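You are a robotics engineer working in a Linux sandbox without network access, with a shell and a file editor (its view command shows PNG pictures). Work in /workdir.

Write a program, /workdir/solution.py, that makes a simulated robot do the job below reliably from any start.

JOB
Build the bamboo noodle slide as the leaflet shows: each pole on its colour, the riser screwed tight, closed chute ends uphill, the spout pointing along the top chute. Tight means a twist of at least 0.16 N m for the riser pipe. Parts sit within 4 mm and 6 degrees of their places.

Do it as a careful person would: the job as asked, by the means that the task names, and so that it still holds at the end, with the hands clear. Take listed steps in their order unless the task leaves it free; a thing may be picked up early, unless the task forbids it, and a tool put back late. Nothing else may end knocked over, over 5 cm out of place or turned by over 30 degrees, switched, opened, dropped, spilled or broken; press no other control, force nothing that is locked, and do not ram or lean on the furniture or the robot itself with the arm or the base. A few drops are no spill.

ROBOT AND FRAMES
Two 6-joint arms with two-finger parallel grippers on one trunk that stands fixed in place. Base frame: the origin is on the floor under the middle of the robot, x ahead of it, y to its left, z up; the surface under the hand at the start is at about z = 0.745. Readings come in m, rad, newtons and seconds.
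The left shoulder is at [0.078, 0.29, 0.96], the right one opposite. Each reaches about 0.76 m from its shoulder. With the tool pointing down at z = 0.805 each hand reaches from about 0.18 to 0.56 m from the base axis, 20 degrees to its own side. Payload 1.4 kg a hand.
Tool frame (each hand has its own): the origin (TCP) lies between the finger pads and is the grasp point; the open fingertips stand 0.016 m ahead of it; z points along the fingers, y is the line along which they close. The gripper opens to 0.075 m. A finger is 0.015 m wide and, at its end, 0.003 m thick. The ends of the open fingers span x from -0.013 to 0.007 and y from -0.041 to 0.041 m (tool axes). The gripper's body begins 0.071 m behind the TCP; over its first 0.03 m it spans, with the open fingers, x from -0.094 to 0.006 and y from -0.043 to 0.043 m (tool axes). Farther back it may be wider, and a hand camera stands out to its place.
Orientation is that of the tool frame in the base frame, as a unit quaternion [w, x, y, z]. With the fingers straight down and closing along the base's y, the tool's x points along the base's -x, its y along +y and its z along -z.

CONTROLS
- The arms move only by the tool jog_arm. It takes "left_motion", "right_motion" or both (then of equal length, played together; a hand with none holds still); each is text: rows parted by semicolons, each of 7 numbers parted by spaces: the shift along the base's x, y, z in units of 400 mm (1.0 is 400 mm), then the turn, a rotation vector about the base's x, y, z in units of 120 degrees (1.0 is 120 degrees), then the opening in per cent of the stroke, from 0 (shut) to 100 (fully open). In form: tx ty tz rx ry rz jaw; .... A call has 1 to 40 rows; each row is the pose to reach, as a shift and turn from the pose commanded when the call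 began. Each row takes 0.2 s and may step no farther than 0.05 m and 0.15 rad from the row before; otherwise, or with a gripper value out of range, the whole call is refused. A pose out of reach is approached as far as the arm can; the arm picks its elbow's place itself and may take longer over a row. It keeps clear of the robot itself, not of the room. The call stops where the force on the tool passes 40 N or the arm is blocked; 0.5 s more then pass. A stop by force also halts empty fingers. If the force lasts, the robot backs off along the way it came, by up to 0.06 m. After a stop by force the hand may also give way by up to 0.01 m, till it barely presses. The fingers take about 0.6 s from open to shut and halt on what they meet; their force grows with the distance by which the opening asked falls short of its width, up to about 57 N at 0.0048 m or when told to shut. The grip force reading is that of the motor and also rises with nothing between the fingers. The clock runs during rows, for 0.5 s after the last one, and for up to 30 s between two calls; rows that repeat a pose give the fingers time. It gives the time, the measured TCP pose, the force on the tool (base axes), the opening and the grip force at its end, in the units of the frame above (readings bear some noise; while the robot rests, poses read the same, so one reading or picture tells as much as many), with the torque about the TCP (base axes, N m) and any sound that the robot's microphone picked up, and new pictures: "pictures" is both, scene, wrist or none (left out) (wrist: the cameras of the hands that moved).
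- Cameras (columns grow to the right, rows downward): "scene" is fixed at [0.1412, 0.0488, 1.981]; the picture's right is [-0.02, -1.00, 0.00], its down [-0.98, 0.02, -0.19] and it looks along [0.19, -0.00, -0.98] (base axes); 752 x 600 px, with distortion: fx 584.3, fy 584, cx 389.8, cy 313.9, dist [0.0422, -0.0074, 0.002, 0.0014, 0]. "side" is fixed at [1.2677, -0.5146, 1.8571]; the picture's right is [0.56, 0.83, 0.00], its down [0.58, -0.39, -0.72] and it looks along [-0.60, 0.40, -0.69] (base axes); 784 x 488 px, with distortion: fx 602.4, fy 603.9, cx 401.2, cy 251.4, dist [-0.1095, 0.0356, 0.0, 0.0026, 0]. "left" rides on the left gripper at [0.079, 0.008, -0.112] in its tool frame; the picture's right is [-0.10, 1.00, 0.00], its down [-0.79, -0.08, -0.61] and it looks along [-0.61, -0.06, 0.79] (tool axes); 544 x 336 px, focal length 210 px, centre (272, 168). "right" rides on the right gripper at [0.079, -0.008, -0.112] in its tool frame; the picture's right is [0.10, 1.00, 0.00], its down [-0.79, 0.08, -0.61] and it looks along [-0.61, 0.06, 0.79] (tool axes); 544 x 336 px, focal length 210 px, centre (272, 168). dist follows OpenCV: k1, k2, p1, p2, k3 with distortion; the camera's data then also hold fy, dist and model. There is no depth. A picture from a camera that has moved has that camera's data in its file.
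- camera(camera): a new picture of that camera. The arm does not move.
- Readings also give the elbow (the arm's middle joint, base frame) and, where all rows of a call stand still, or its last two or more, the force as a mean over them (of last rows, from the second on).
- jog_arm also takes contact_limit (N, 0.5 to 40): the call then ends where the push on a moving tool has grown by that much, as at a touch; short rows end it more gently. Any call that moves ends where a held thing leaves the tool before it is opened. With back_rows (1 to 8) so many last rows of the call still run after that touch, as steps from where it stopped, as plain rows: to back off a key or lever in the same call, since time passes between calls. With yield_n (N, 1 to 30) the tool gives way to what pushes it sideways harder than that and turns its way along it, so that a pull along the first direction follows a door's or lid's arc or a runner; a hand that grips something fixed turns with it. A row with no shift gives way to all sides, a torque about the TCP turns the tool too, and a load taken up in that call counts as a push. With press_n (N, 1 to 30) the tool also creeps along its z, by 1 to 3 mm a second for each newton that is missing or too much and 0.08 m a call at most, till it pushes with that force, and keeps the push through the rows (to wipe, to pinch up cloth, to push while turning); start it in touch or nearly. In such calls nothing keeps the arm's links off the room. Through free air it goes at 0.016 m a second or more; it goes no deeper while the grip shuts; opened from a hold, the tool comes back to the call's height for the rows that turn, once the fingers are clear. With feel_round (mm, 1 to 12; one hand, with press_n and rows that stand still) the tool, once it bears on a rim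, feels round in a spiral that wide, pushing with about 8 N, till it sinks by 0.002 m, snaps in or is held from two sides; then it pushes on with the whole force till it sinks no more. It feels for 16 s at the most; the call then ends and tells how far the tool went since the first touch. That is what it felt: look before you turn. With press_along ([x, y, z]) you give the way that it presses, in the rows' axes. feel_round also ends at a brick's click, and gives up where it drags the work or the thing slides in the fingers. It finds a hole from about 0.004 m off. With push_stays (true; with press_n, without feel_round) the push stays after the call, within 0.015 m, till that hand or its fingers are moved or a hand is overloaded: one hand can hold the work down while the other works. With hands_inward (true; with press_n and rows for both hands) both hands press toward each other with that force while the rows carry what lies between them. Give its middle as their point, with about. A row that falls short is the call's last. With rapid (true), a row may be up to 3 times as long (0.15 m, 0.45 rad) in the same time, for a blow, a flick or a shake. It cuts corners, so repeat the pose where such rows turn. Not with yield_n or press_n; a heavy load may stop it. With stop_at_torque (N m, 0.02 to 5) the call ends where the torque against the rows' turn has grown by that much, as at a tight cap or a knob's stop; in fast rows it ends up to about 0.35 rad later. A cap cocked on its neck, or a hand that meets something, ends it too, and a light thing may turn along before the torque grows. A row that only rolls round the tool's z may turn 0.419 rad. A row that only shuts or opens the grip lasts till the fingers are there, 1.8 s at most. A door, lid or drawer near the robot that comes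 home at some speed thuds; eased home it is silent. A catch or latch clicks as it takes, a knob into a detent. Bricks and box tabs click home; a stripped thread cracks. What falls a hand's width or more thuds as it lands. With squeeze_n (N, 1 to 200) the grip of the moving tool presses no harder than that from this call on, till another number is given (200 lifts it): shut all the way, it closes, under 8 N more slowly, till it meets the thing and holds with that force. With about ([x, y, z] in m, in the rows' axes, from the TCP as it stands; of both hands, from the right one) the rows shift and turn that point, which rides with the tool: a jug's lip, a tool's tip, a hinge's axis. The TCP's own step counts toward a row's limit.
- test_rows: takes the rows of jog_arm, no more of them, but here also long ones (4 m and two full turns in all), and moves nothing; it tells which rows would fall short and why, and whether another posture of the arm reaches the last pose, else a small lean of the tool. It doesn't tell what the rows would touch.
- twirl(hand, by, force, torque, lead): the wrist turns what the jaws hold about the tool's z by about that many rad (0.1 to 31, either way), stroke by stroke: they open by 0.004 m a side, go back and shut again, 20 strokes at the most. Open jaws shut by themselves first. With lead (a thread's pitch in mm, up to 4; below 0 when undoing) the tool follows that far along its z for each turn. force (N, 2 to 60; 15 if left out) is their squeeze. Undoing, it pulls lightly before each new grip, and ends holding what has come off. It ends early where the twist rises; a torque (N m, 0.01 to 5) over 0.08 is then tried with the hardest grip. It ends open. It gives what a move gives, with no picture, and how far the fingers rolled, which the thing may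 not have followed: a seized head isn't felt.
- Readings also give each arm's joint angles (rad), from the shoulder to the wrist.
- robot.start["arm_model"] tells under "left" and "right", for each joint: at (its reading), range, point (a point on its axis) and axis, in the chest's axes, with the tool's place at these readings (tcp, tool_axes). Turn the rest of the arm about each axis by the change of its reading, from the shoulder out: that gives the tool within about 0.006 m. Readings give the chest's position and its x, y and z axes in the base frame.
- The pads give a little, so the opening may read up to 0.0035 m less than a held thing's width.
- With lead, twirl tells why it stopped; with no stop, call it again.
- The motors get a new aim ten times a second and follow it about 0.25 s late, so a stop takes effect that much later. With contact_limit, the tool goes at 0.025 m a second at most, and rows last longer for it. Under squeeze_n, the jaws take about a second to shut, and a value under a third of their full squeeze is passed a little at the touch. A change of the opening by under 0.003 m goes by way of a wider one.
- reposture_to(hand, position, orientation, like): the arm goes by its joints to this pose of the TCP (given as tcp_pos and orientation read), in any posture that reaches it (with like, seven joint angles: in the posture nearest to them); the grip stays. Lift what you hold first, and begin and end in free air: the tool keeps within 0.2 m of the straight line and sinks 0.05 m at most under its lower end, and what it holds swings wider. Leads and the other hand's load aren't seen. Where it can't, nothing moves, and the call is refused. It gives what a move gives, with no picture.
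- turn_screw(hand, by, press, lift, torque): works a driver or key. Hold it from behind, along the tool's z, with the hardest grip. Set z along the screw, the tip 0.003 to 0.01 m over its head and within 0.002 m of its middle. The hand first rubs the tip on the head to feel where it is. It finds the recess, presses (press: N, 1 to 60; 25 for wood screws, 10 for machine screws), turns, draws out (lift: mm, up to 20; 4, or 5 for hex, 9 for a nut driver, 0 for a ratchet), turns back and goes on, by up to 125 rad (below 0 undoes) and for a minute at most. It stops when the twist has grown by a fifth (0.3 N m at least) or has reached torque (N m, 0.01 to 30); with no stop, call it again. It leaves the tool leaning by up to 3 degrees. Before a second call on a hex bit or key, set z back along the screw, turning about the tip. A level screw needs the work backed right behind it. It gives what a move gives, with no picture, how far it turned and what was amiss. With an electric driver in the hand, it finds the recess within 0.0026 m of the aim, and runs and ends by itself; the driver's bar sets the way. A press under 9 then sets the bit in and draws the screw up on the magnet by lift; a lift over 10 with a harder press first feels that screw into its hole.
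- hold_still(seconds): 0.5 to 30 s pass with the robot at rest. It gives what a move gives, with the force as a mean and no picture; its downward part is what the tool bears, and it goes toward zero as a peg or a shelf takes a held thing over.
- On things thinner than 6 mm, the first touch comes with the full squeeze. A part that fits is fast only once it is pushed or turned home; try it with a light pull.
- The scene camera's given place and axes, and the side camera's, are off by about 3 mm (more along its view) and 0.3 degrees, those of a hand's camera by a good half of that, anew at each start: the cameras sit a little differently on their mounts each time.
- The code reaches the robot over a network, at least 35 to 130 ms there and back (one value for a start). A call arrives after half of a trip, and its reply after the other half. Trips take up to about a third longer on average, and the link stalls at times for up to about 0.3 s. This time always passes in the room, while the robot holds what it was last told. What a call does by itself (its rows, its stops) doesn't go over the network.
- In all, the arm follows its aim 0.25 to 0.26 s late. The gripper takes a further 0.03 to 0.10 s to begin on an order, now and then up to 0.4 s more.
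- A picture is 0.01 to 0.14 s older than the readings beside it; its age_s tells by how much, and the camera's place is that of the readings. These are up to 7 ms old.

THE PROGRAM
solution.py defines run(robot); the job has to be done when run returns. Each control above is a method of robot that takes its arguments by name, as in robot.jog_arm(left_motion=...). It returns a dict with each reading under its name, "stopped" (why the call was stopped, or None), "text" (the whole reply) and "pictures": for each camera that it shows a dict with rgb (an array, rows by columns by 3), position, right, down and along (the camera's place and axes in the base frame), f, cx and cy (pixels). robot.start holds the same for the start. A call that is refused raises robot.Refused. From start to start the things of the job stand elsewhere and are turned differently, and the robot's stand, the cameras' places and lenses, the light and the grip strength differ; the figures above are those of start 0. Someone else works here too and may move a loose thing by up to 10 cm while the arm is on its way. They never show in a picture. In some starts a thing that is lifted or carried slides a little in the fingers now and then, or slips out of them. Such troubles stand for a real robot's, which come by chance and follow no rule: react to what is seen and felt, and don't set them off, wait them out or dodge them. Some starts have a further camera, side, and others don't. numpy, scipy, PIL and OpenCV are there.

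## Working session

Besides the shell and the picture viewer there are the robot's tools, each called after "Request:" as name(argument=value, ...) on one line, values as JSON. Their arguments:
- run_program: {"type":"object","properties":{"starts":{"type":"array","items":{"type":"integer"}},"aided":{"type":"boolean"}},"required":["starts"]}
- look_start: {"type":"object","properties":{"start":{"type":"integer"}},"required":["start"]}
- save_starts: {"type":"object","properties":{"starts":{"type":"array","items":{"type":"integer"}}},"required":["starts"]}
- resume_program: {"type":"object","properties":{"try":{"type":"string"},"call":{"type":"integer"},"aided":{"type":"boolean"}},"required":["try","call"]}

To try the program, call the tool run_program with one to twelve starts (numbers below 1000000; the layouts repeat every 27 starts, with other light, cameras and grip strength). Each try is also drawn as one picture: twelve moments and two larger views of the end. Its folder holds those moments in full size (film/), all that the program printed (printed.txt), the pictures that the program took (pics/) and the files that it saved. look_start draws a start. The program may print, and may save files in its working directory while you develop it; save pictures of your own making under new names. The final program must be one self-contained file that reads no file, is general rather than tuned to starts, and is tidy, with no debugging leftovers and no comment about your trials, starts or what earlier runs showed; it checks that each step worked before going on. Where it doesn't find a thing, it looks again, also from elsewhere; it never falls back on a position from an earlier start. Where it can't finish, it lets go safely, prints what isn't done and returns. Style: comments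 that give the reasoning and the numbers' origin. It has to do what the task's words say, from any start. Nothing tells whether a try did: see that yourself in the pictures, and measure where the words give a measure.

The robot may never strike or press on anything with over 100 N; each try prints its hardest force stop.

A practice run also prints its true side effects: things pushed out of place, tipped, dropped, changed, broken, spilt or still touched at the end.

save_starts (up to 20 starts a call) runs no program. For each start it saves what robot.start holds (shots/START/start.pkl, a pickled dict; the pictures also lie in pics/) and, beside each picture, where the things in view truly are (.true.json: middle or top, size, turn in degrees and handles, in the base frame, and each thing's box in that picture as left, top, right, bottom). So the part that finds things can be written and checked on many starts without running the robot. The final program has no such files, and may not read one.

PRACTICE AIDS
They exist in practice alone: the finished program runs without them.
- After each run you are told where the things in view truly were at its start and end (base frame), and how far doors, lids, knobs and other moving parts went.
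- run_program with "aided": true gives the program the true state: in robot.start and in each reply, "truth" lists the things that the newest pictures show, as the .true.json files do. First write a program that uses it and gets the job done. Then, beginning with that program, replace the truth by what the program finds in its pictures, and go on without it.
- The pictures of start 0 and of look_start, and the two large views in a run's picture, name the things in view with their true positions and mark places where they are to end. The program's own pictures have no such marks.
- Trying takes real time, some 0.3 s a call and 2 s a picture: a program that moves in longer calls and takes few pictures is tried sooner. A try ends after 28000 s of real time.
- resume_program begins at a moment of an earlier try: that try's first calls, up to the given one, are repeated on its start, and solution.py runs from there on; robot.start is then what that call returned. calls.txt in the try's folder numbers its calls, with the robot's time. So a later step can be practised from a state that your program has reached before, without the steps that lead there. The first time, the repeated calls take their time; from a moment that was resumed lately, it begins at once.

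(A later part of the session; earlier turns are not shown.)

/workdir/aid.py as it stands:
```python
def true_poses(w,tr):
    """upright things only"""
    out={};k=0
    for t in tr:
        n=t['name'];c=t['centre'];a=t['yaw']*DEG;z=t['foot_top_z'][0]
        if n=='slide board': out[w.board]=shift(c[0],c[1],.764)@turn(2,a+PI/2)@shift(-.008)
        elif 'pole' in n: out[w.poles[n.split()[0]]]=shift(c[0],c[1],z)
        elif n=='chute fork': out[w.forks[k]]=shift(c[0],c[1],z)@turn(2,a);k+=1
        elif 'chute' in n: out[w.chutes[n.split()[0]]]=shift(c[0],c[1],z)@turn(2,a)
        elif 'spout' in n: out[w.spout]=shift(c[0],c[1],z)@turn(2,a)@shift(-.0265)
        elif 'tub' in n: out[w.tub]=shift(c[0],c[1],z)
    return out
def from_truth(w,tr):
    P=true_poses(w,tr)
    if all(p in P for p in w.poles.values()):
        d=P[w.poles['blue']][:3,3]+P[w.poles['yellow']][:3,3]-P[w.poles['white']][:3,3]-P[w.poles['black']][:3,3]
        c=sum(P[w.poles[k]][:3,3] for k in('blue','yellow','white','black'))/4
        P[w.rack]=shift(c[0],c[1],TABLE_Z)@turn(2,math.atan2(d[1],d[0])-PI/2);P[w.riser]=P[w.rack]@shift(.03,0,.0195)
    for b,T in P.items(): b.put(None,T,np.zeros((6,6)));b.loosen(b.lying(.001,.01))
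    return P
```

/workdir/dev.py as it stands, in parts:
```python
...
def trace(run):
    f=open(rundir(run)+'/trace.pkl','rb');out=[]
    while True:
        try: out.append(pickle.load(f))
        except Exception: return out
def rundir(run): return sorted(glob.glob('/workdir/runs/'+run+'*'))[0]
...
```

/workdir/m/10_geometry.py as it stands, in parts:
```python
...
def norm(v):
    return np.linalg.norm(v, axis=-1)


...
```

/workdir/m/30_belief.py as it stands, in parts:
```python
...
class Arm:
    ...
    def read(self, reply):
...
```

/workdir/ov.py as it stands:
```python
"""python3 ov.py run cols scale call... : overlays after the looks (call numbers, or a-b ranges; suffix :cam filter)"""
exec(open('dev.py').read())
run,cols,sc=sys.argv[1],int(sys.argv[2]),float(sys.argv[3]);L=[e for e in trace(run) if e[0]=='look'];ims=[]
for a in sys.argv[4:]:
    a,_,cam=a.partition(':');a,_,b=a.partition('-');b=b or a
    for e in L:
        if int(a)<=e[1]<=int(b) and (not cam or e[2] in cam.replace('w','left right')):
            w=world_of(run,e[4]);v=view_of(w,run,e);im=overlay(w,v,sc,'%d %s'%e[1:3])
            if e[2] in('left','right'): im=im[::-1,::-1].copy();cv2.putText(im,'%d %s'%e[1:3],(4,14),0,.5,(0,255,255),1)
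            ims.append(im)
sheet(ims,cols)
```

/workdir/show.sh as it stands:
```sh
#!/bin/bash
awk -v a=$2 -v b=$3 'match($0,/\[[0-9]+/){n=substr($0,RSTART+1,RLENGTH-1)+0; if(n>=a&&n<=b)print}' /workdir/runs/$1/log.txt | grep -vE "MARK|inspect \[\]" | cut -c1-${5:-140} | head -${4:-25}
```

```bash
cd /workdir && cat dev.py | head -40; ls -la runs/021_start7/trace.pkl; free -g; df -h /workdir | tail -1
```

```text
import glob,pickle,json,time,sys
for f in sorted(glob.glob('/workdir/m/[1-8]*.py')): exec(compile(open(f).read(),f,'exec'))
exec(open('/workdir/rec.py').read());exec(open('/workdir/aid.py').read())
def loadstart(s): return pickle.load(open(f'/workdir/shots/{s}/start.pkl','rb'))
def truth(s):
    T={}
    for f in glob.glob(f'/workdir/shots/{s}/pics/*.true.json'):
        for t in json.load(open(f))['things']: T[(t['name'],tuple(t['centre']))]=t
    return list(T.values())
def sheet(ims,cols,out='/workdir/v/m.png'):
    h=max(i.shape[0] for i in ims);w=max(i.shape[1] for i in ims);W=np.zeros((h*((len(ims)+cols-1)//cols),w*cols,3),np.uint8)
    for k,i in enumerate(ims): W[k//cols*h:k//cols*h+i.shape[0],k%cols*w:k%cols*w+i.shape[1]]=i
    cv2.imwrite(out,W)

import functools
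@functools.cache
def trace(run):
    f=open(rundir(run)+'/trace.pkl','rb');out=[]
    while True:
        try: out.append(pickle.load(f))
        except Exception: return out
def rundir(run): return sorted(glob.glob('/workdir/runs/'+run+'*'))[0]
_P={}
def pic(run,n,cam):
    if (run,cam) not in _P:
        calls=[e[1] for e in trace(run) if e[0]=='call' and e[2]=='camera' and e[3]['camera']==cam]
        fs=sorted(glob.glob('%s/pics/*_%s.png'%(rundir(run),cam)),key=lambda f:int(f.split('/')[-1].split('_')[0]))
        _P[run,cam]=dict(zip(calls,fs[len(fs)-len(calls):]))
    p=_P[run,cam][max(k for k in _P[run,cam] if k<=n)][:-4];d=json.load(open(p+'.json'));d['rgb']=cv2.imread(p+'.png')[:,:,::-1];return d
def world_of(run,s):
    st=loadstart(int(rundir(run).split('start')[-1].split('_')[0])%27)
    P,out,_=pickle.loads(zlib.decompress(s))
    if not any(d['name']=='side' for d in out): del st['pictures']['side']
    w=World(st);restore(w,s);return w
def view_of(w,run,e):
    v=View(pic(run,e[1],e[2]),w.cameras[e[2]]);v.robot=w.robot_shapes(v.camera);return v
def layout(s):
    w=World(loadstart(s));restore(w,pickle.load(open('/workdir/worlds.pkl','rb'))[s]);w.surveying=False;B=w.board.T
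    if w.leaflet.T is None or s==14: w.leaflet.put(None,shift(B[0,3]+.29,B[1,3],TABLE_Z),np.zeros((6,6)))
    if w.strainer.T is None: w.strainer.put(None,shift(B[0,3]+.24,B[1,3]+.3,TABLE_Z),np.zeros((6,6)))
-rw-r--r-- 1 agent agent 623237359 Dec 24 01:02 runs/021_start7/trace.pkl
               total        used        free      shared  buff/cache   available
Mem:               3           0           3           0           0           3
Swap:              0           0           0
/dev/vda        252G   12G   70G  14% /
```

```bash
cd /workdir && cat > t.py <<'E'
exec(open('dev.py').read())
def calls(run):
    f=open(rundir(run)+'/trace.pkl','rb')
    while True:
        try: e=pickle.load(f)
        except Exception: return
        if e[0]=='call': yield e
for e in calls('021_start7'):
    if 802<=e[1]<=810 and e[2]!='camera': print(e[1],np.array(e[4]['right_joint angles']),e[4]['right_tcp_pos'],e[4]['right_wrist_force'],len(e[3].get('right_motion','').split(';')))
import glob,os
R=[]
for d in sorted(glob.glob('runs/01[789]*')+glob.glob('runs/02*')):
    for e in calls(os.path.basename(d)):
        if e[2]=='jog_arm':
            s='left' if 'left_motion' in e[3] else 'right'
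            R.append((e[4][s+'_joint angles'][3],norm(np.array(e[4][s+'_wrist_force'])),bool(e[4]['stopped'])))
R=np.array(R)
for a in np.arange(.3,1.5,.1):
    k=(R[:,0]>=a)&(R[:,0]<a+.1)
    if k.any(): print('%.1f'%a,k.sum(),np.percentile(R[k,1],[50,90,100]).round(1),R[k,2].sum())
E
python3 t.py
```

```text
802 [-0.288  1.112  0.     0.895  0.586  0.895 -1.038] [0.6598, -0.3998, 0.822] [-1.3, 0.0, 0.8] 28
804 [-0.258  1.23   0.     0.756  0.604  0.887 -1.028] [0.6757, -0.3842, 0.7996] [-12.4, 3.6, 0.7] 8
806 [-0.239  1.299  0.     0.675  0.599  0.897 -0.998] [0.6855, -0.3752, 0.7865] [-6.8, 2.4, 0.3] 6
807 [-0.225  1.332  0.     0.63   0.606  0.915 -0.974] [0.6895, -0.3696, 0.7802] [-5.8, 1.0, 0.4] 4
808 [-0.225  1.339  0.     0.613  0.616  0.916 -0.976] [0.6901, -0.3705, 0.7803] [-1.2, -0.1, 0.4] 2
809 [-0.225  1.311  0.     0.553  0.808  0.923 -0.974] [0.6689, -0.3664, 0.7994] [10.7, -2.8, -2.0] 9
810 [-0.028  0.696  0.     0.969  1.018  0.887 -1.073] [0.5826, -0.2396, 0.9856] [5.4, -0.9, 0.8] 11
0.3 3 [4.7 5.1 5.2] 0.0
0.4 2 [3.1 5.1 5.6] 0.0
0.5 7 [ 3.2  7.2 11.2] 1.0
0.6 24 [ 2.9  8.4 13.1] 0.0
0.7 57 [ 4.1 12.7 15.9] 3.0
0.8 144 [ 3.5  8.6 29.1] 2.0
0.9 315 [ 3.1  8.2 30.4] 0.0
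1.0 504 [ 2.9  7.7 12.5] 0.0
1.1 642 [ 2.8  6.3 12. ] 0.0
1.2 699 [ 2.6  5.8 12.4] 1.0
1.3 785 [ 2.3  5.7 13.9] 0.0
1.4 592 [ 2.3  5.8 10.8] 0.0
```

```bash
cd /workdir && ./show.sh 021_start0 1240 1560 900 200 | grep -E "PLAN|TROUBLE|INDUCED|locate|TRUE|RESULT|STOP|follow|fallen|hunt|sweep" | grep -v "^   \[.*jog_arm.*STOP" | head -60
```

```text
[1244 2449s] PLAN tub left direct 0.18 [-0.002  0.063  0.044] [ 0.  0. -1.] 0.006
[1257 2474s] INDUCED tub [0.3698 0.0188 1.0267]
[1258 2476s] TROUBLE induced drop
[1268 2504s]   fallen fork (0.0375, 0.3720, 0.2456) (0.0795, 0.5941, 0.2577)
[1273 2516s]   fallen fork (0.0467, 0.4387, 0.2685) (0.0531, 0.5245, 0.1897)
[1273 2516s] locate fork [0.3224 0.0119 0.9429] 2 (0.0467, 0.4387, 0.2685) (array([0.3495, 0.0335, 0.798 ]), array([-0.8668,  0.4986,  0.0012]))
[1274 2516s]   TRUE [([0.414, 0.254, 0.981], 91.0, 0), ([0.419, 0.086, 0.961], -98.0, 0), ([0.416, 0.002, 0.916], -162.0, 6), ([0.255, 0.014, 0.858], -89.0, 0), ([0.327, -0.001, 0.904], 128.0, 1)]
[1274 2516s]   fallen tub (0.0, 0.0, 0.0) (0.2091, 0.4757, 0.4604)
[1278 2526s]   fallen tub (0.0, 0.0, 0.0) (0.1791, 0.4613, 0.3654)
[1278 2526s] locate tub [0.3566 0.0116 0.9581] 2 (0.1791, 0.4613, 0.3654) (array([0.3616, 0.0099, 0.9442]), array([ 0.2746, -0.5398, -0.7957]))
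[1279 2526s]   TRUE [([0.359, 0.014, 0.949], -63.0, 12)]
[1283 2537s]   fallen fork (0.0321, 0.4382, 0.2261) (0.0712, 0.6029, 0.2707)
[1287 2551s]   fallen fork (0.0, 0.0, 0.0) (0.1984, 0.5896, 0.3723)
[1287 2551s] locate fork [0.3297 0.0308 0.9051] 2 (0.1984, 0.5896, 0.3723) (array([ 0.3822, -0.0074,  0.9632]), array([ 0.7487,  0.4502, -0.4865]))
[1288 2551s]   TRUE [([0.414, 0.254, 0.981], 91.0, 0), ([0.419, 0.086, 0.961], -98.0, 0), ([0.416, 0.002, 0.916], -162.0, 6), ([0.255, 0.014, 0.858], -89.0, 0), ([0.327, -0.001, 0.904], 128.0, 1)]
[1290 2560s] hunt fork [0.52 0.43 0.76] 1
[1290 2560s]   fallen fork (0.0, 0.0, 0.0) (0.0090, 0.0455, 0.2891)
[1291 2560s]   TRUE [([0.414, 0.254, 0.981], 91.0, 0), ([0.419, 0.086, 0.961], -98.0, 0), ([0.416, 0.002, 0.916], -162.0, 6), ([0.255, 0.014, 0.858], -89.0, 0), ([0.327, -0.001, 0.904], 128.0, 1)]
[1293 2568s] hunt fork [0.28   0.04   0.7793] 1
[1293 2568s] PLAN fork right direct 2.41 [-0.0072  0.      0.0265] [ 0.5    0.    -0.866] 0.068
[1301 2592s]   fallen fork (0.0, 0.0, 0.0) (0.2020, 0.4217, 0.4789)
[1305 2603s]   fallen fork (0.1179, 0.3953, 0.4211) (1.0224, 0.4664, 0.8865)
[1305 2603s] locate fork [0.3337 0.0081 0.9165] 2 (1.0224, 0.4664, 0.8865) (array([ 0.3285, -0.0053,  0.904 ]), array([0.0028, 0.0037, 1.    ]))
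[1309 2603s]   TRUE [([0.327, -0.002, 0.904], 141.0, 0)]
[1309 2603s] TROUBLE the fork is not where it was
[1318 2625s] PLAN fork left direct 1.03 [-0.     -0.0085  0.0201] [ 0.      0.7071 -0.7071] 0.022
[1351 2662s] RESULT fork site [0.6437 1.0066 0.4163] [ 1.0191 -0.2601 -0.1919] [132.0536 165.    ] True
[1356 2677s] PLAN fork right direct 0.89 [-0.     -0.0045  0.0205] [ 0.      0.2588 -0.9659] 0.022
[1387 2716s] RESULT fork site [-0.2834  0.1962  0.4752] [0.0811 0.1396 0.1092] [135.4263 161.    ] True
[1396 2728s]   fallen tub (0.1629, 0.3691, 0.4652) (0.5339, 0.4787, 0.7615)
[1400 2743s]   fallen tub (0.1390, 0.4320, 0.3396) (0.2114, 0.4847, 0.4113)
[1400 2743s] locate tub [0.271  0.0765 0.8296] 2 (0.2114, 0.4847, 0.4113) (array([0.2704, 0.0656, 0.8264]), array([ 0.9176,  0.3172, -0.2397]))
[1401 2743s]   TRUE [([0.269, 0.079, 0.829], 19.0, 47)]
[1401 2743s] TROUBLE no hand can bring the tub to its place
[1406 2755s] TROUBLE no hand can bring the tub to its place
[1408 2755s] PLAN fork right direct 0.73 [-0.     -0.0045  0.0205] [ 0.      0.2588 -0.9659] 0.022
[1410 2770s] TROUBLE the fork has moved
[1416 2786s] PLAN fork right direct 0.66 [0.     0.002  0.0222] [-0.     -0.3827 -0.9239] 0.022
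[1427 2816s] TROUBLE the hand does not get to the fork
[1436 2838s]   fallen tub (0.1229, 0.4463, 0.3451) (0.6163, 0.4896, 0.7293)
[1440 2852s]   fallen tub (0.1893, 0.5219, 0.3559) (0.5425, 0.5045, 0.6013)
[1440 2852s] locate tub [0.2851 0.0749 0.827 ] 2 (0.5425, 0.5045, 0.6013) (array([0.2878, 0.0728, 0.8258]), array([-0.0913, -0.6265, -0.7741]))
[1444 2852s]   TRUE [([0.283, 0.078, 0.826], 30.0, 42)]
[1444 2852s] PLAN fork left direct 0.71 [-0.     -0.0033  0.0201] [ 0.      0.1305 -0.9914] 0.022
[1462 2891s] RESULT fork station [ 2.8231 -1.0245 -0.0342] [-0.0102 -0.0204 -0.1026] [78.6128 82.    ] True
[1465 2899s] PLAN fork left direct 0.94 [-0.     -0.0045  0.0205] [ 0.      0.2588 -0.9659] 0.022
[1497 2942s] RESULT fork site [-0.5855  0.2454  0.2608] [ 0.0245 -0.0819  0.9316] [176.326 198.   ] True
[1502 2956s] PLAN fork left direct 2.01 [-0.     -0.0294  0.0346] [ 0.      0.1305 -0.9914] 0.022
```

```bash
cd /workdir && ./show.sh 021_start0 1503 2600 3000 150 | grep -E "PLAN|TROUBLE|INDUCED|locate|TRUE|RESULT|follow|sweep" | grep -v "^   \[.*jog_arm.*STOP" | head -60; tail -3 runs/021_start0/log.txt | cut -c1-200
```

```text
[1578 3042s] TROUBLE the fork does not go in
[1587 3061s] RESULT fork station [ 1.1401 -0.0311 -0.0499] [-0.035   0.0215 -0.3123] [67.031 69.   ] True
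[1604 3100s] locate tub [0.3119 0.0843 0.7889] 2 (0.9244, 0.5446, 0.8082) (array([0.3116, 0.0847, 0.7889]), array([0.0033, 0.0003, 1.    ]))
[1608 3100s]   TRUE [([0.311, 0.088, 0.789], 45.0, 0)]
[1608 3100s] PLAN fork left direct 1.07 [-0.     -0.0045  0.0205] [ 0.      0.2588 -0.9659] 0.022
[1639 3144s] RESULT fork site [-0.3224  0.3735  0.1723] [-0.4695  0.303   0.1001] [109.8193 131.    ] True
[1643 3157s] PLAN tub left direct 0.94 [-0.004  -0.063   0.0432] [ 0.2588  0.     -0.9659] 0.006
[1660 3187s] TROUBLE the board has moved
[1666 3201s] TROUBLE the board has moved
[1670 3225s] TROUBLE the left arm was stopped: stopped in row 4 (left hand): the arm was blocked (hand on something outside); the commanded pose is no
[1671 3231s] TROUBLE the left arm was stopped: stopped in row 20 (left hand): the arm was blocked (hand on something outside); the commanded pose is n
[1672 3237s] TROUBLE the left arm was stopped: stopped in row 27 (left hand): the arm was blocked; the commanded pose is now the measured one
[1675 3244s] TROUBLE the left arm was stopped: stopped in row 7 (left hand): the arm was blocked (hand on something outside); the commanded pose is no
[1676 3247s] TROUBLE the left arm was stopped: stopped in row 8 (left hand): the arm was blocked (hand on something outside); the commanded pose is no
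[1677 3249s] TROUBLE the left arm was stopped: stopped in row 5 (left hand): the arm was blocked (hand on something outside); the commanded pose is no
[1683 3261s] TROUBLE a straight move is out of the left arm's reach
[1691 3274s] follow rack [-0.081  -0.1819  0.0002  0.0028  0.0002  0.0002] (0.4524, 0.6493, 0.6262)
[1708 3302s]   TRUE []
[1714 3315s]   TRUE [([0.369, -0.085, 0.789], 75.0, 0)]
[1730 3354s] locate white pole [ 0.4402 -0.0339  0.9075] 2 (0.0244, 0.3922, 0.1394) (array([ 0.4402, -0.0317,  0.8445]), array([-0.0043,  0.049 , -0.9
[1731 3354s]   TRUE [([0.227, -0.197, 0.831], -161.0, 0)]
[1743 3381s] locate blue pole [ 0.4404 -0.0343  0.9018] 2 (0.1136, 0.4076, 0.3025) (array([ 0.4407, -0.0346,  0.8374]), array([-0.0045,  0.0081, -1.  
[1744 3381s]   TRUE [([0.303, -0.245, 0.836], -80.0, 0)]
[1758 3418s] locate black pole [ 0.4383 -0.0337  0.8762] 2 (0.2547, 0.3797, 0.4636) (array([ 0.4392, -0.0346,  0.8778]), array([0.0095, 0.0068, 0.9999
[1759 3418s]   TRUE [([0.351, -0.174, 0.859], 139.0, 0)]
[1770 3442s]   TRUE [([0.439, -0.03, 0.87], 37.0, 0)]
[1779 3462s] locate short chute [0.1975 0.4584 0.7557] 2 (0.7972, 0.4802, 0.7894) (array([0.1974, 0.4584, 0.7557]), array([0.0045, 0.0031, 1.    ]))
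[1783 3462s]   TRUE [([0.197, 0.462, 0.757], -167.0, 0)]
[1792 3483s] locate medium chute [0.3658 0.6556 0.7548] 2 (0.5242, 0.4864, 0.5987) (array([0.364 , 0.6547, 0.7554]), array([0.0042, 0.0019, 1.    ]))
[1796 3483s]   TRUE []
[1805 3504s] locate long chute [0.2746 0.599  0.7559] 2 (0.4839, 0.4203, 0.6218) (array([0.2745, 0.5989, 0.7559]), array([ 0.0008, -0.0024,  1.    ]))
[1809 3504s]   TRUE []
[1813 3519s] follow board [-0.0211 -0.2217 -0.0007  0.0041 -0.0065 -0.5741] (0.1508, 0.2238, 0.4772)
[1821 3530s]   TRUE [([0.592, 0.056, 0.756], -55.0, 90), ([0.312, -0.195, 0.776], -5.0, 90), ([0.303, -0.245, 0.915], 95.0, 0), ([0.228, -0.197, 0.904
[1830 3557s] TROUBLE the right arm was stopped: stopped in row 6 (right hand): the force on the tool passed its limit at 46 N (the readings are from a
[1847 3592s] locate fork [ 0.312  -0.1977  0.7755] 2 (0.3130, 0.4838, 0.4975) (array([ 0.3124, -0.1977,  0.7757]), array([ 0.9868, -0.1621,  0.007 ]))
[1848 3592s]   TRUE [([0.592, 0.056, 0.756], -55.0, 90), ([0.312, -0.195, 0.776], -5.0, 90), ([0.303, -0.245, 0.915], -9.0, 0), ([0.228, -0.197, 0.904
[1857 3618s] locate fork [ 0.3726 -0.0492  0.7985] 2 (0.0372, 0.5973, 0.1683) (array([ 0.3255, -0.0768,  0.799 ]), array([0.6927, 0.7212, 0.0032]))
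[1858 3618s]   TRUE [([0.592, 0.056, 0.756], -55.0, 90), ([0.312, -0.195, 0.776], -2.0, 90), ([0.302, -0.246, 0.917], -8.0, 10), ([0.228, -0.197, 0.90
[1869 3645s] locate fork [ 0.3452 -0.0497  0.8086] 2 (0.0849, 0.5673, 0.2400) (array([ 0.3291, -0.0578,  0.7946]), array([0.261 , 0.8187, 0.5115]))
[1870 3645s]   TRUE [([0.592, 0.056, 0.756], -55.0, 90), ([0.312, -0.195, 0.776], -5.0, 90), ([0.304, -0.243, 0.915], -9.0, 0), ([0.228, -0.197, 0.904
[1870 3645s] PLAN board -0.0277 left 0.7003 [-0.0827  0.0007  0.0692] [ 0.5    0.    -0.866]
[1909 3716s] locate riser [0.528  0.0303 0.9075] 2 (0.8159, 0.4915, 0.7859) (array([0.5276, 0.0307, 0.9069]), array([ 0.0032, -0.0006,  1.    ]))
[1913 3716s]   TRUE []
[1913 3716s] PLAN riser right direct 0.24 [-0.0036  0.      0.2488] [ 0.866  0.    -0.5  ] 0.031
[1945 3767s] RESULT riser site [ 0.6016 -0.4314  1.164 ] [ 0.0003 -0.3717  0.    ] [189.269 244.   ] True
[1949 3778s] sweep left 0.1228 75.0000 [ 65. -65.]
[1990 3860s] TROUBLE the riser is not where it should be
[1994 3871s] sweep left 0.0978 75.0000 [ 65. -65.]
[2027 3935s] TROUBLE the riser is not where it should be
[2031 3946s] sweep left 0.0978 75.0000 [ 65. -65.]
[2066 4012s] TROUBLE the riser is not where it should be
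[2070 4023s] sweep left 0.1728 75.0000 [ 65. -60.]
[2189 4281s] TROUBLE the riser is not where it should be
[2193 4292s] sweep left 0.1728 75.0000 [ 65. -60.]
[2232 4369s] TROUBLE the riser is not where it should be
[2236 4381s] sweep left 0.1728 75.0000 [ 65. -60.]
[2256 4423s] TROUBLE the riser is not where it should be
[2260 4434s] sweep left 0.1728 75.0000 [ 65. -60.]
[2291 4491s] TROUBLE the riser is not where it should be
[2469 4835s] FINAL riser [-0.4  1.4  1.2] [ 0.3  0.1 -0. ]
[2469 4835s] FINAL red pole [-0.4  0.2  0.6] [-0.2  0.6  0. ]
[2469 4835s] real 4801 s, robot calls 3799 s, 983 pics
```

```bash
cd /workdir && ./show.sh 021_start0 1640 1672 60 190; python3 ov.py 021_start0 3 1 1645-1669:w 1659:scene
```

```text
[1643 3157s] inspect ['red pole 5/12', 'blue pole 17/36', 'fork 17/49']
[1643 3157s] PLAN tub left direct 0.94 [-0.004  -0.063   0.0432] [ 0.2588  0.     -0.9659] 0.006
[1646 3166s] pregrasp tub [200.5259 247.    ] [ 0.      0.0003  0.0001  0.0002 -0.0009  0.    ]
[1650 3171s] at [-0.0009  0.0003 -0.0002  0.0007  0.0006 -0.0015] [-1.1  0.8  0.4]
[1651 3172s] shut 0.0035 0.006 [ 1.05 -0.82  0.87]
[1653 3175s] load tub [-0.002  -0.0007  0.0004  0.0085 -0.1212 -0.0025] [255.8783 361.    ] 0.0035
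[1653 3175s] then direct 0.17
[1658 3187s] load tub [-0.0017 -0.0008 -0.     -0.0151 -0.1451  0.0022] [258.9844 479.    ] 0.0035
[1658 3187s] refit tub 258.9843 479.0 (0.3658, 0.5346, 0.5680) [ 0.0005  0.0012 -0.0003  0.0088 -0.002  -0.1072]
[1658 3187s] refit board 18.8759 645.0 (0.0, -0.1676, 0.0477) [ 0.0002  0.0139 -0.0001  0.0016 -0.0016  0.0095]
[1660 3187s] TROUBLE the board has moved
[1660 3187s] then direct 0.15
[1664 3201s] load tub [-0.0016 -0.0008  0.0005 -0.0261 -0.1481  0.0043] [267.8641 481.    ] 0.0035
[1664 3201s] refit board 22.7231 662.0 (0.0, -0.2418, 0.0348) [ 0.0044 -0.0009 -0.0001 -0.      0.0009 -0.0171]
[1666 3201s] TROUBLE the board has moved
[1666 3201s] then [0.553  0.1442 0.745 ] 1.72
   [1667] jog_arm {} the left upper arm leant on something, up to 10 N  
[1669 3223s] load tub [-0.0014 -0.0008  0.0021 -0.024  -0.2168  0.0049] [111.261 296.   ] 0.0035
[1669 3223s] refit tub 111.2610 296.0 (0.1287, 0.5238, 0.4118) [ 0.0018 -0.0001 -0.0013 -0.0079 -0.0356 -0.0096]
   [1670] jog_arm {} stops so far: 1|stopped in row 4 (left hand): the arm was blocked (hand on something outside); the commanded pose is now the measured one STOP: stopped in row 4 (left ha
[1670 3225s] TROUBLE the left arm was stopped: stopped in row 4 (left hand): the arm was blocked (hand on something outside); the commanded pose is now the measured one
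[1670 3225s] then [ 0.3046 -0.1929  0.745 ] 1.46
   [1671] jog_arm {} heard: thud|stops so far: 2|stopped in row 20 (left hand): the arm was blocked (hand on something outside); the commanded pose is now the measured one STOP: stopped in r
[1671 3231s] TROUBLE the left arm was stopped: stopped in row 20 (left hand): the arm was blocked (hand on something outside); the commanded pose is now the measured one
[1671 3231s] then [0.5523 0.1461 0.745 ] 1.69
   [1672] jog_arm {} stops so far: 3|stopped in row 27 (left hand): the arm was blocked; the commanded pose is now the measured one STOP: stopped in row 27 (left hand): the arm was blocked; 
[1672 3237s] TROUBLE the left arm was stopped: stopped in row 27 (left hand): the arm was blocked; the commanded pose is now the measured one
[1672 3237s] then [ 0.3174 -0.1914  0.745 ] 1.45
```

View /workdir/v/m.png

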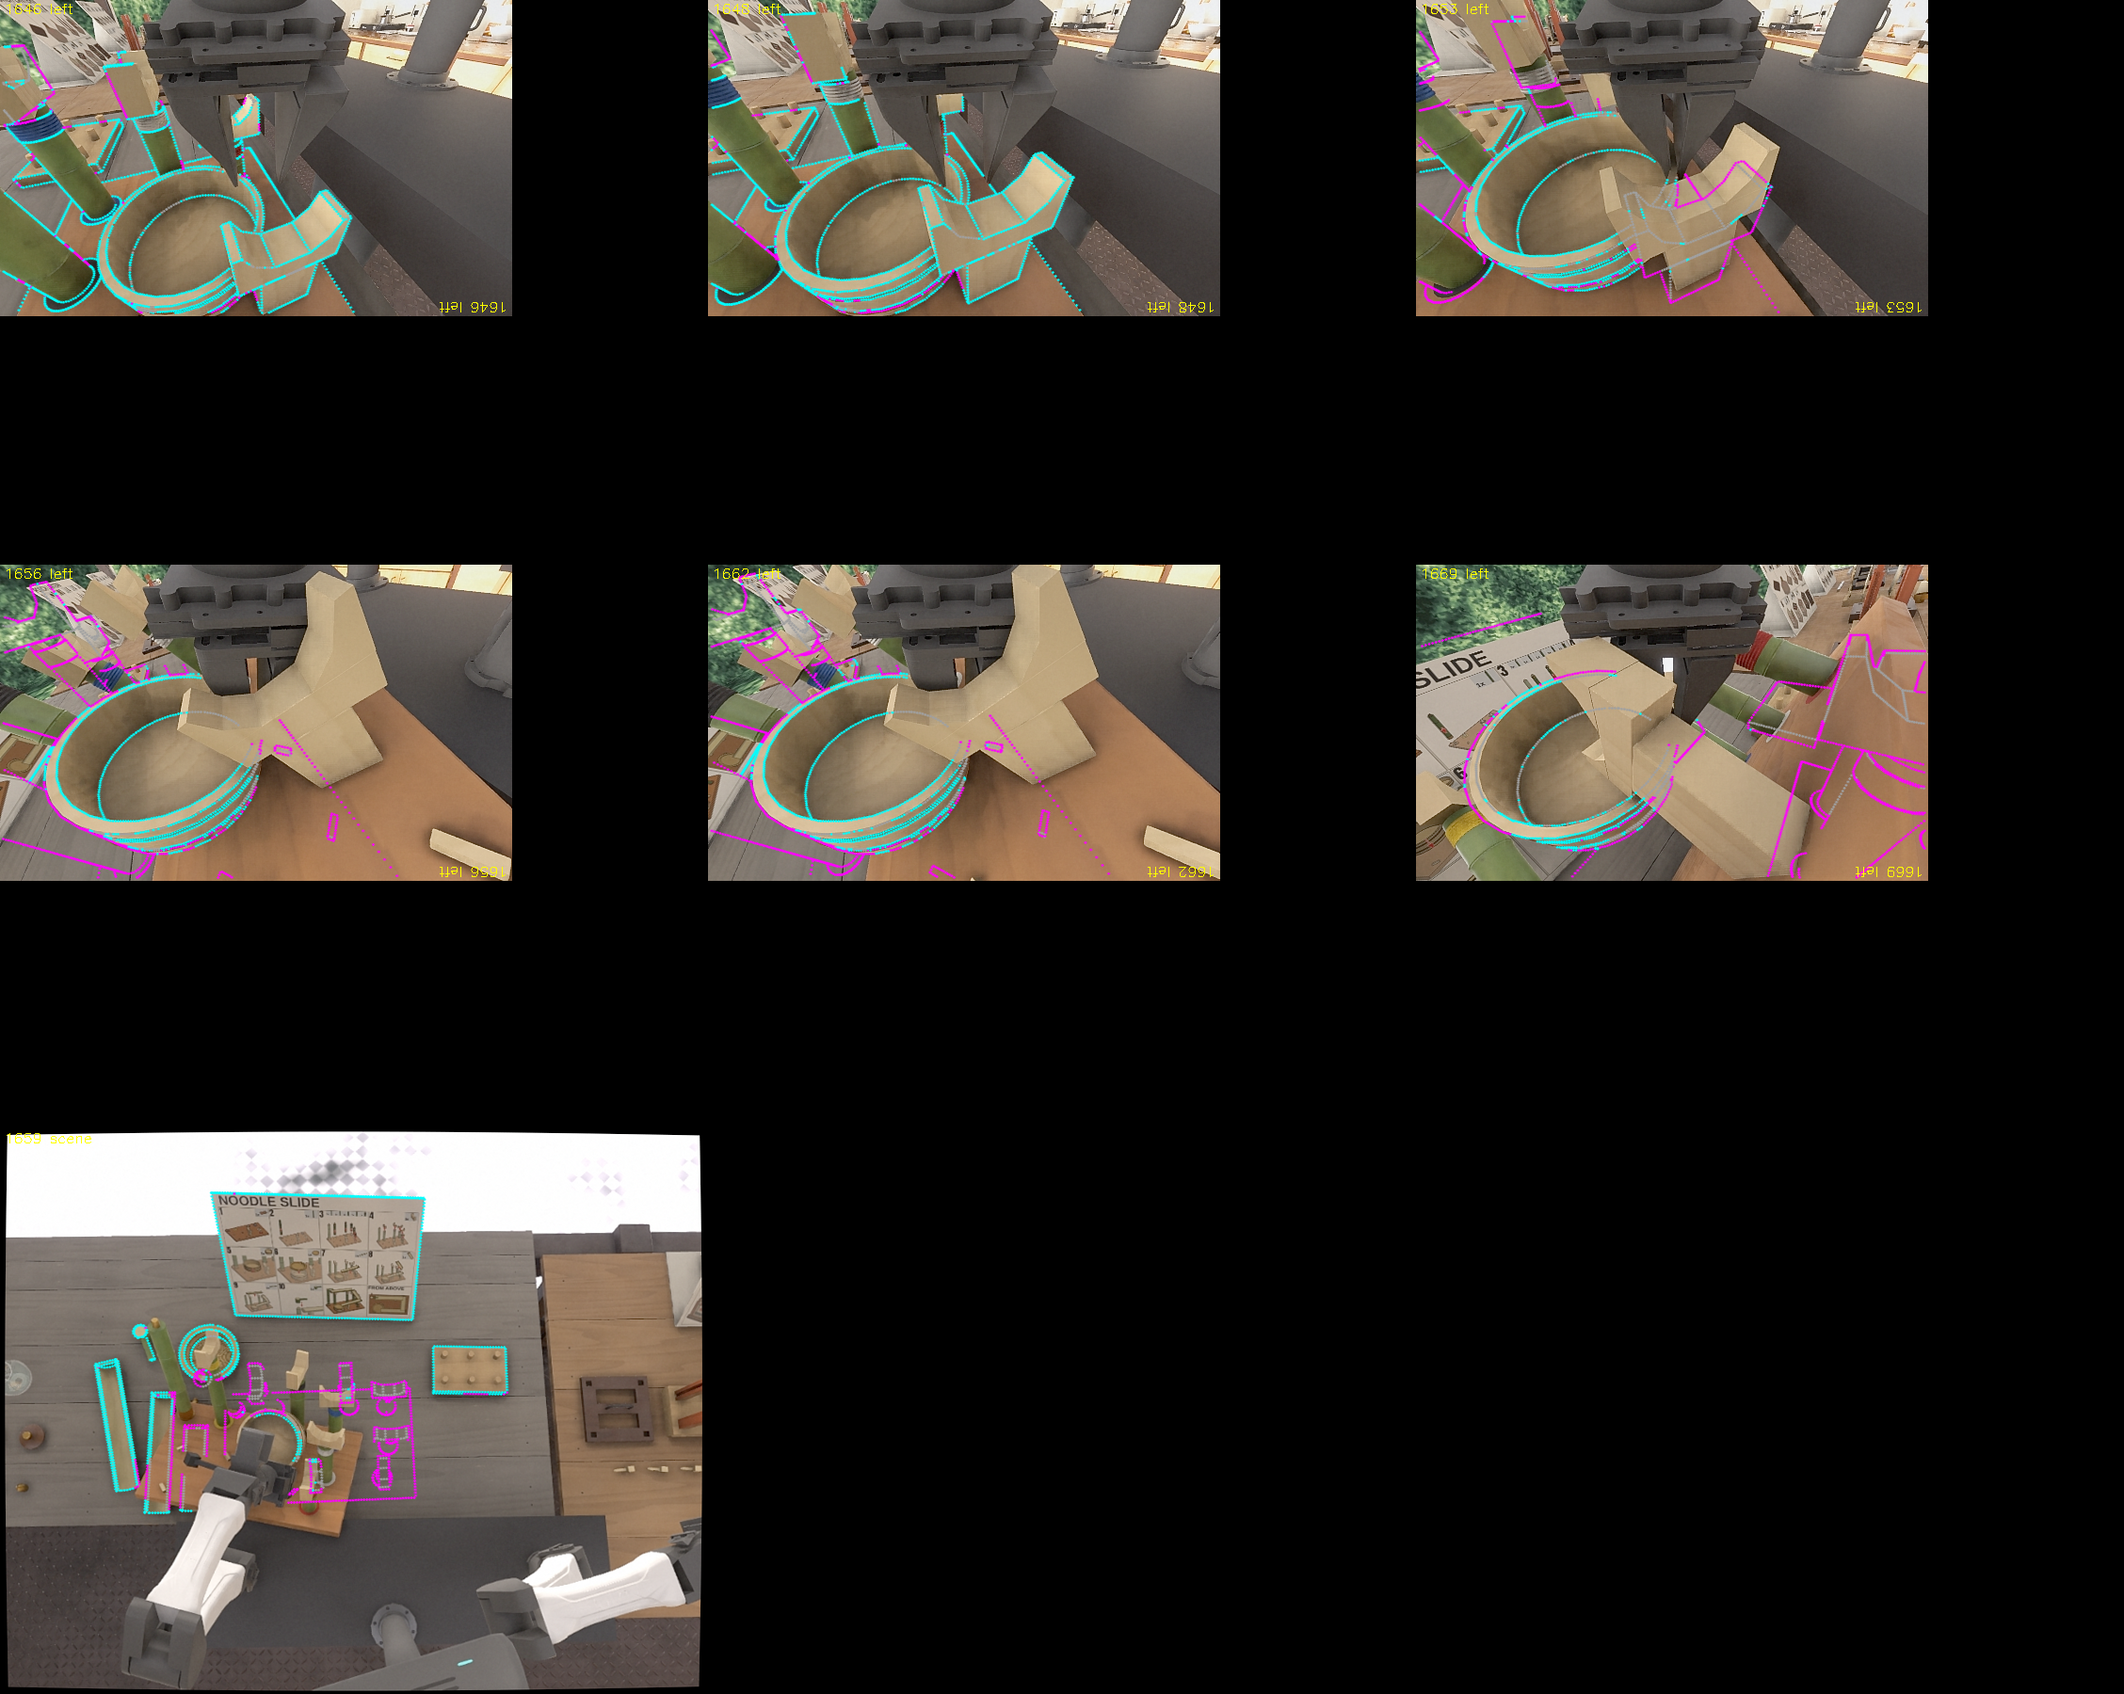

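```bash
cd /workdir && cp -r m m_bak5 && grep -hE "follow|board has moved|refit board" runs/01[4-9]*/log.txt runs/020*/log.txt | cut -c1-150 | head; grep -hoE "'(board|rack) [0-9]+/[0-9]+" runs/01[4-9]*/log.txt | sort | uniq -c | sort -rn | head; grep -h TROUBLE runs/01[7-9]*/log.txt | cut -d' ' -f4- | cut -c1-70 | sort | uniq -c | sort -rn | head -20; cat dry.py | head -60
```

```text
    if body.root() in plates and (self.follow(body.root(), views) or body in plates):
  File "solution.py", line 1946, in follow
     10 no hand can bring the yellow pole to its place
     10 no hand can bring the spout to its place
      5 the left arm finds no free way
      5 the hand does not get to the spout
      3 the fork is not found
      2 the fork does not go in
      1 the yellow pole has left the fingers
      1 the tub has left the fingers
      1 the strainer did not stay where it was put
      1 the spout is not where it was
      1 the riser does not go in
      1 the right arm was stopped: stopped in row 3 (right hand): the force on
      1 the right arm was stopped: stopped in row 1 (right hand): the held thi
      1 the medium chute has moved
      1 the medium chute does not lie well in the fingers
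      1 the hand does not get to the fork
      1 the fork is not where it was
      1 the fork has moved
      1 it cannot be seen how the strainer lies in the hand
"""dry run: perfect kinematics, no pictures"""
exec(open('/workdir/dev.py').read())
import traceback
orient=lambda *a:None
Wrench.tighten=lambda s:setattr(s.site,'tight',True)
class Fake:
    Refused=KeyError
    def __init__(s,st): s.start=st;s.n=0;s.clock=0;s.t0=time.time();s.tr=0;s.pics=0
    def put(s,*a): pass
class Blind:
    seen={}
class Dry(Builder):
    def look(s,*names): SPY.pics+=len(names);s.views=[Blind() for n in names];return s.views
    def jog(s,arm,postures,**o):
        assert np.isfinite(postures).all()
        SPY.n+=1;SPY.clock+=.7+.2*len(postures);arm.q=arm.aimed=np.array(postures[-1])
        room=Room(s.world,arm)
        arm.width=arm.opening or (arm.grip.width if arm.load else getattr(s,'next_width',.022))
        return False
    def take(s,part,hold): s.next_width=hold.grip.width;super().take(part,hold)
    def release(s,arm,site,*a):
        p=arm.load;super().release(arm,site,*a);p.put(site.support,site.pose(),np.zeros((6,6)))
    def confirm(s,*a): return True
    def check_chutes(s): pass
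    def relocate(s,*a): pass
    def hunt(s,p): raise Trouble('hunt')
for s in map(int,sys.argv[1:]):
    st=loadstart(s);SPY=Fake(st);b=Dry(SPY);w=b.world=layout(s);b.steps=w.steps=leaflet_steps(w);lines=[]
    def note(*a): lines.append(re.sub(r'(\d\.\d{4})\d+',r'\1',' '.join(map(str,a))))
    import builtins;P=builtins.print;print=lambda *a:None
    for c in w.cameras: w.view(c,st['pictures'][c])
    for a in w.arms: a.load=None;a.opening=a.width=STROKE
    for t in w.things: t.site=None
    t=time.time()
    import signal;signal.signal(signal.SIGALRM,lambda *a:1/0);signal.alarm(200)
    try: b.build()
    except Exception: P(traceback.format_exc())
    open('v/dry%d.txt'%s,'w').write('\n'.join(lines))
    P(s,'%ds cpu, %d calls %d s sim %d pics, %d transfers'%(time.time()-t,SPY.n,SPY.clock,SPY.pics,sum('RESULT' in l for l in lines)),'left:',[p[0].name for _,p in b.open_sites()],[l for l in lines if 'TROUBLE' in l],flush=True)
```

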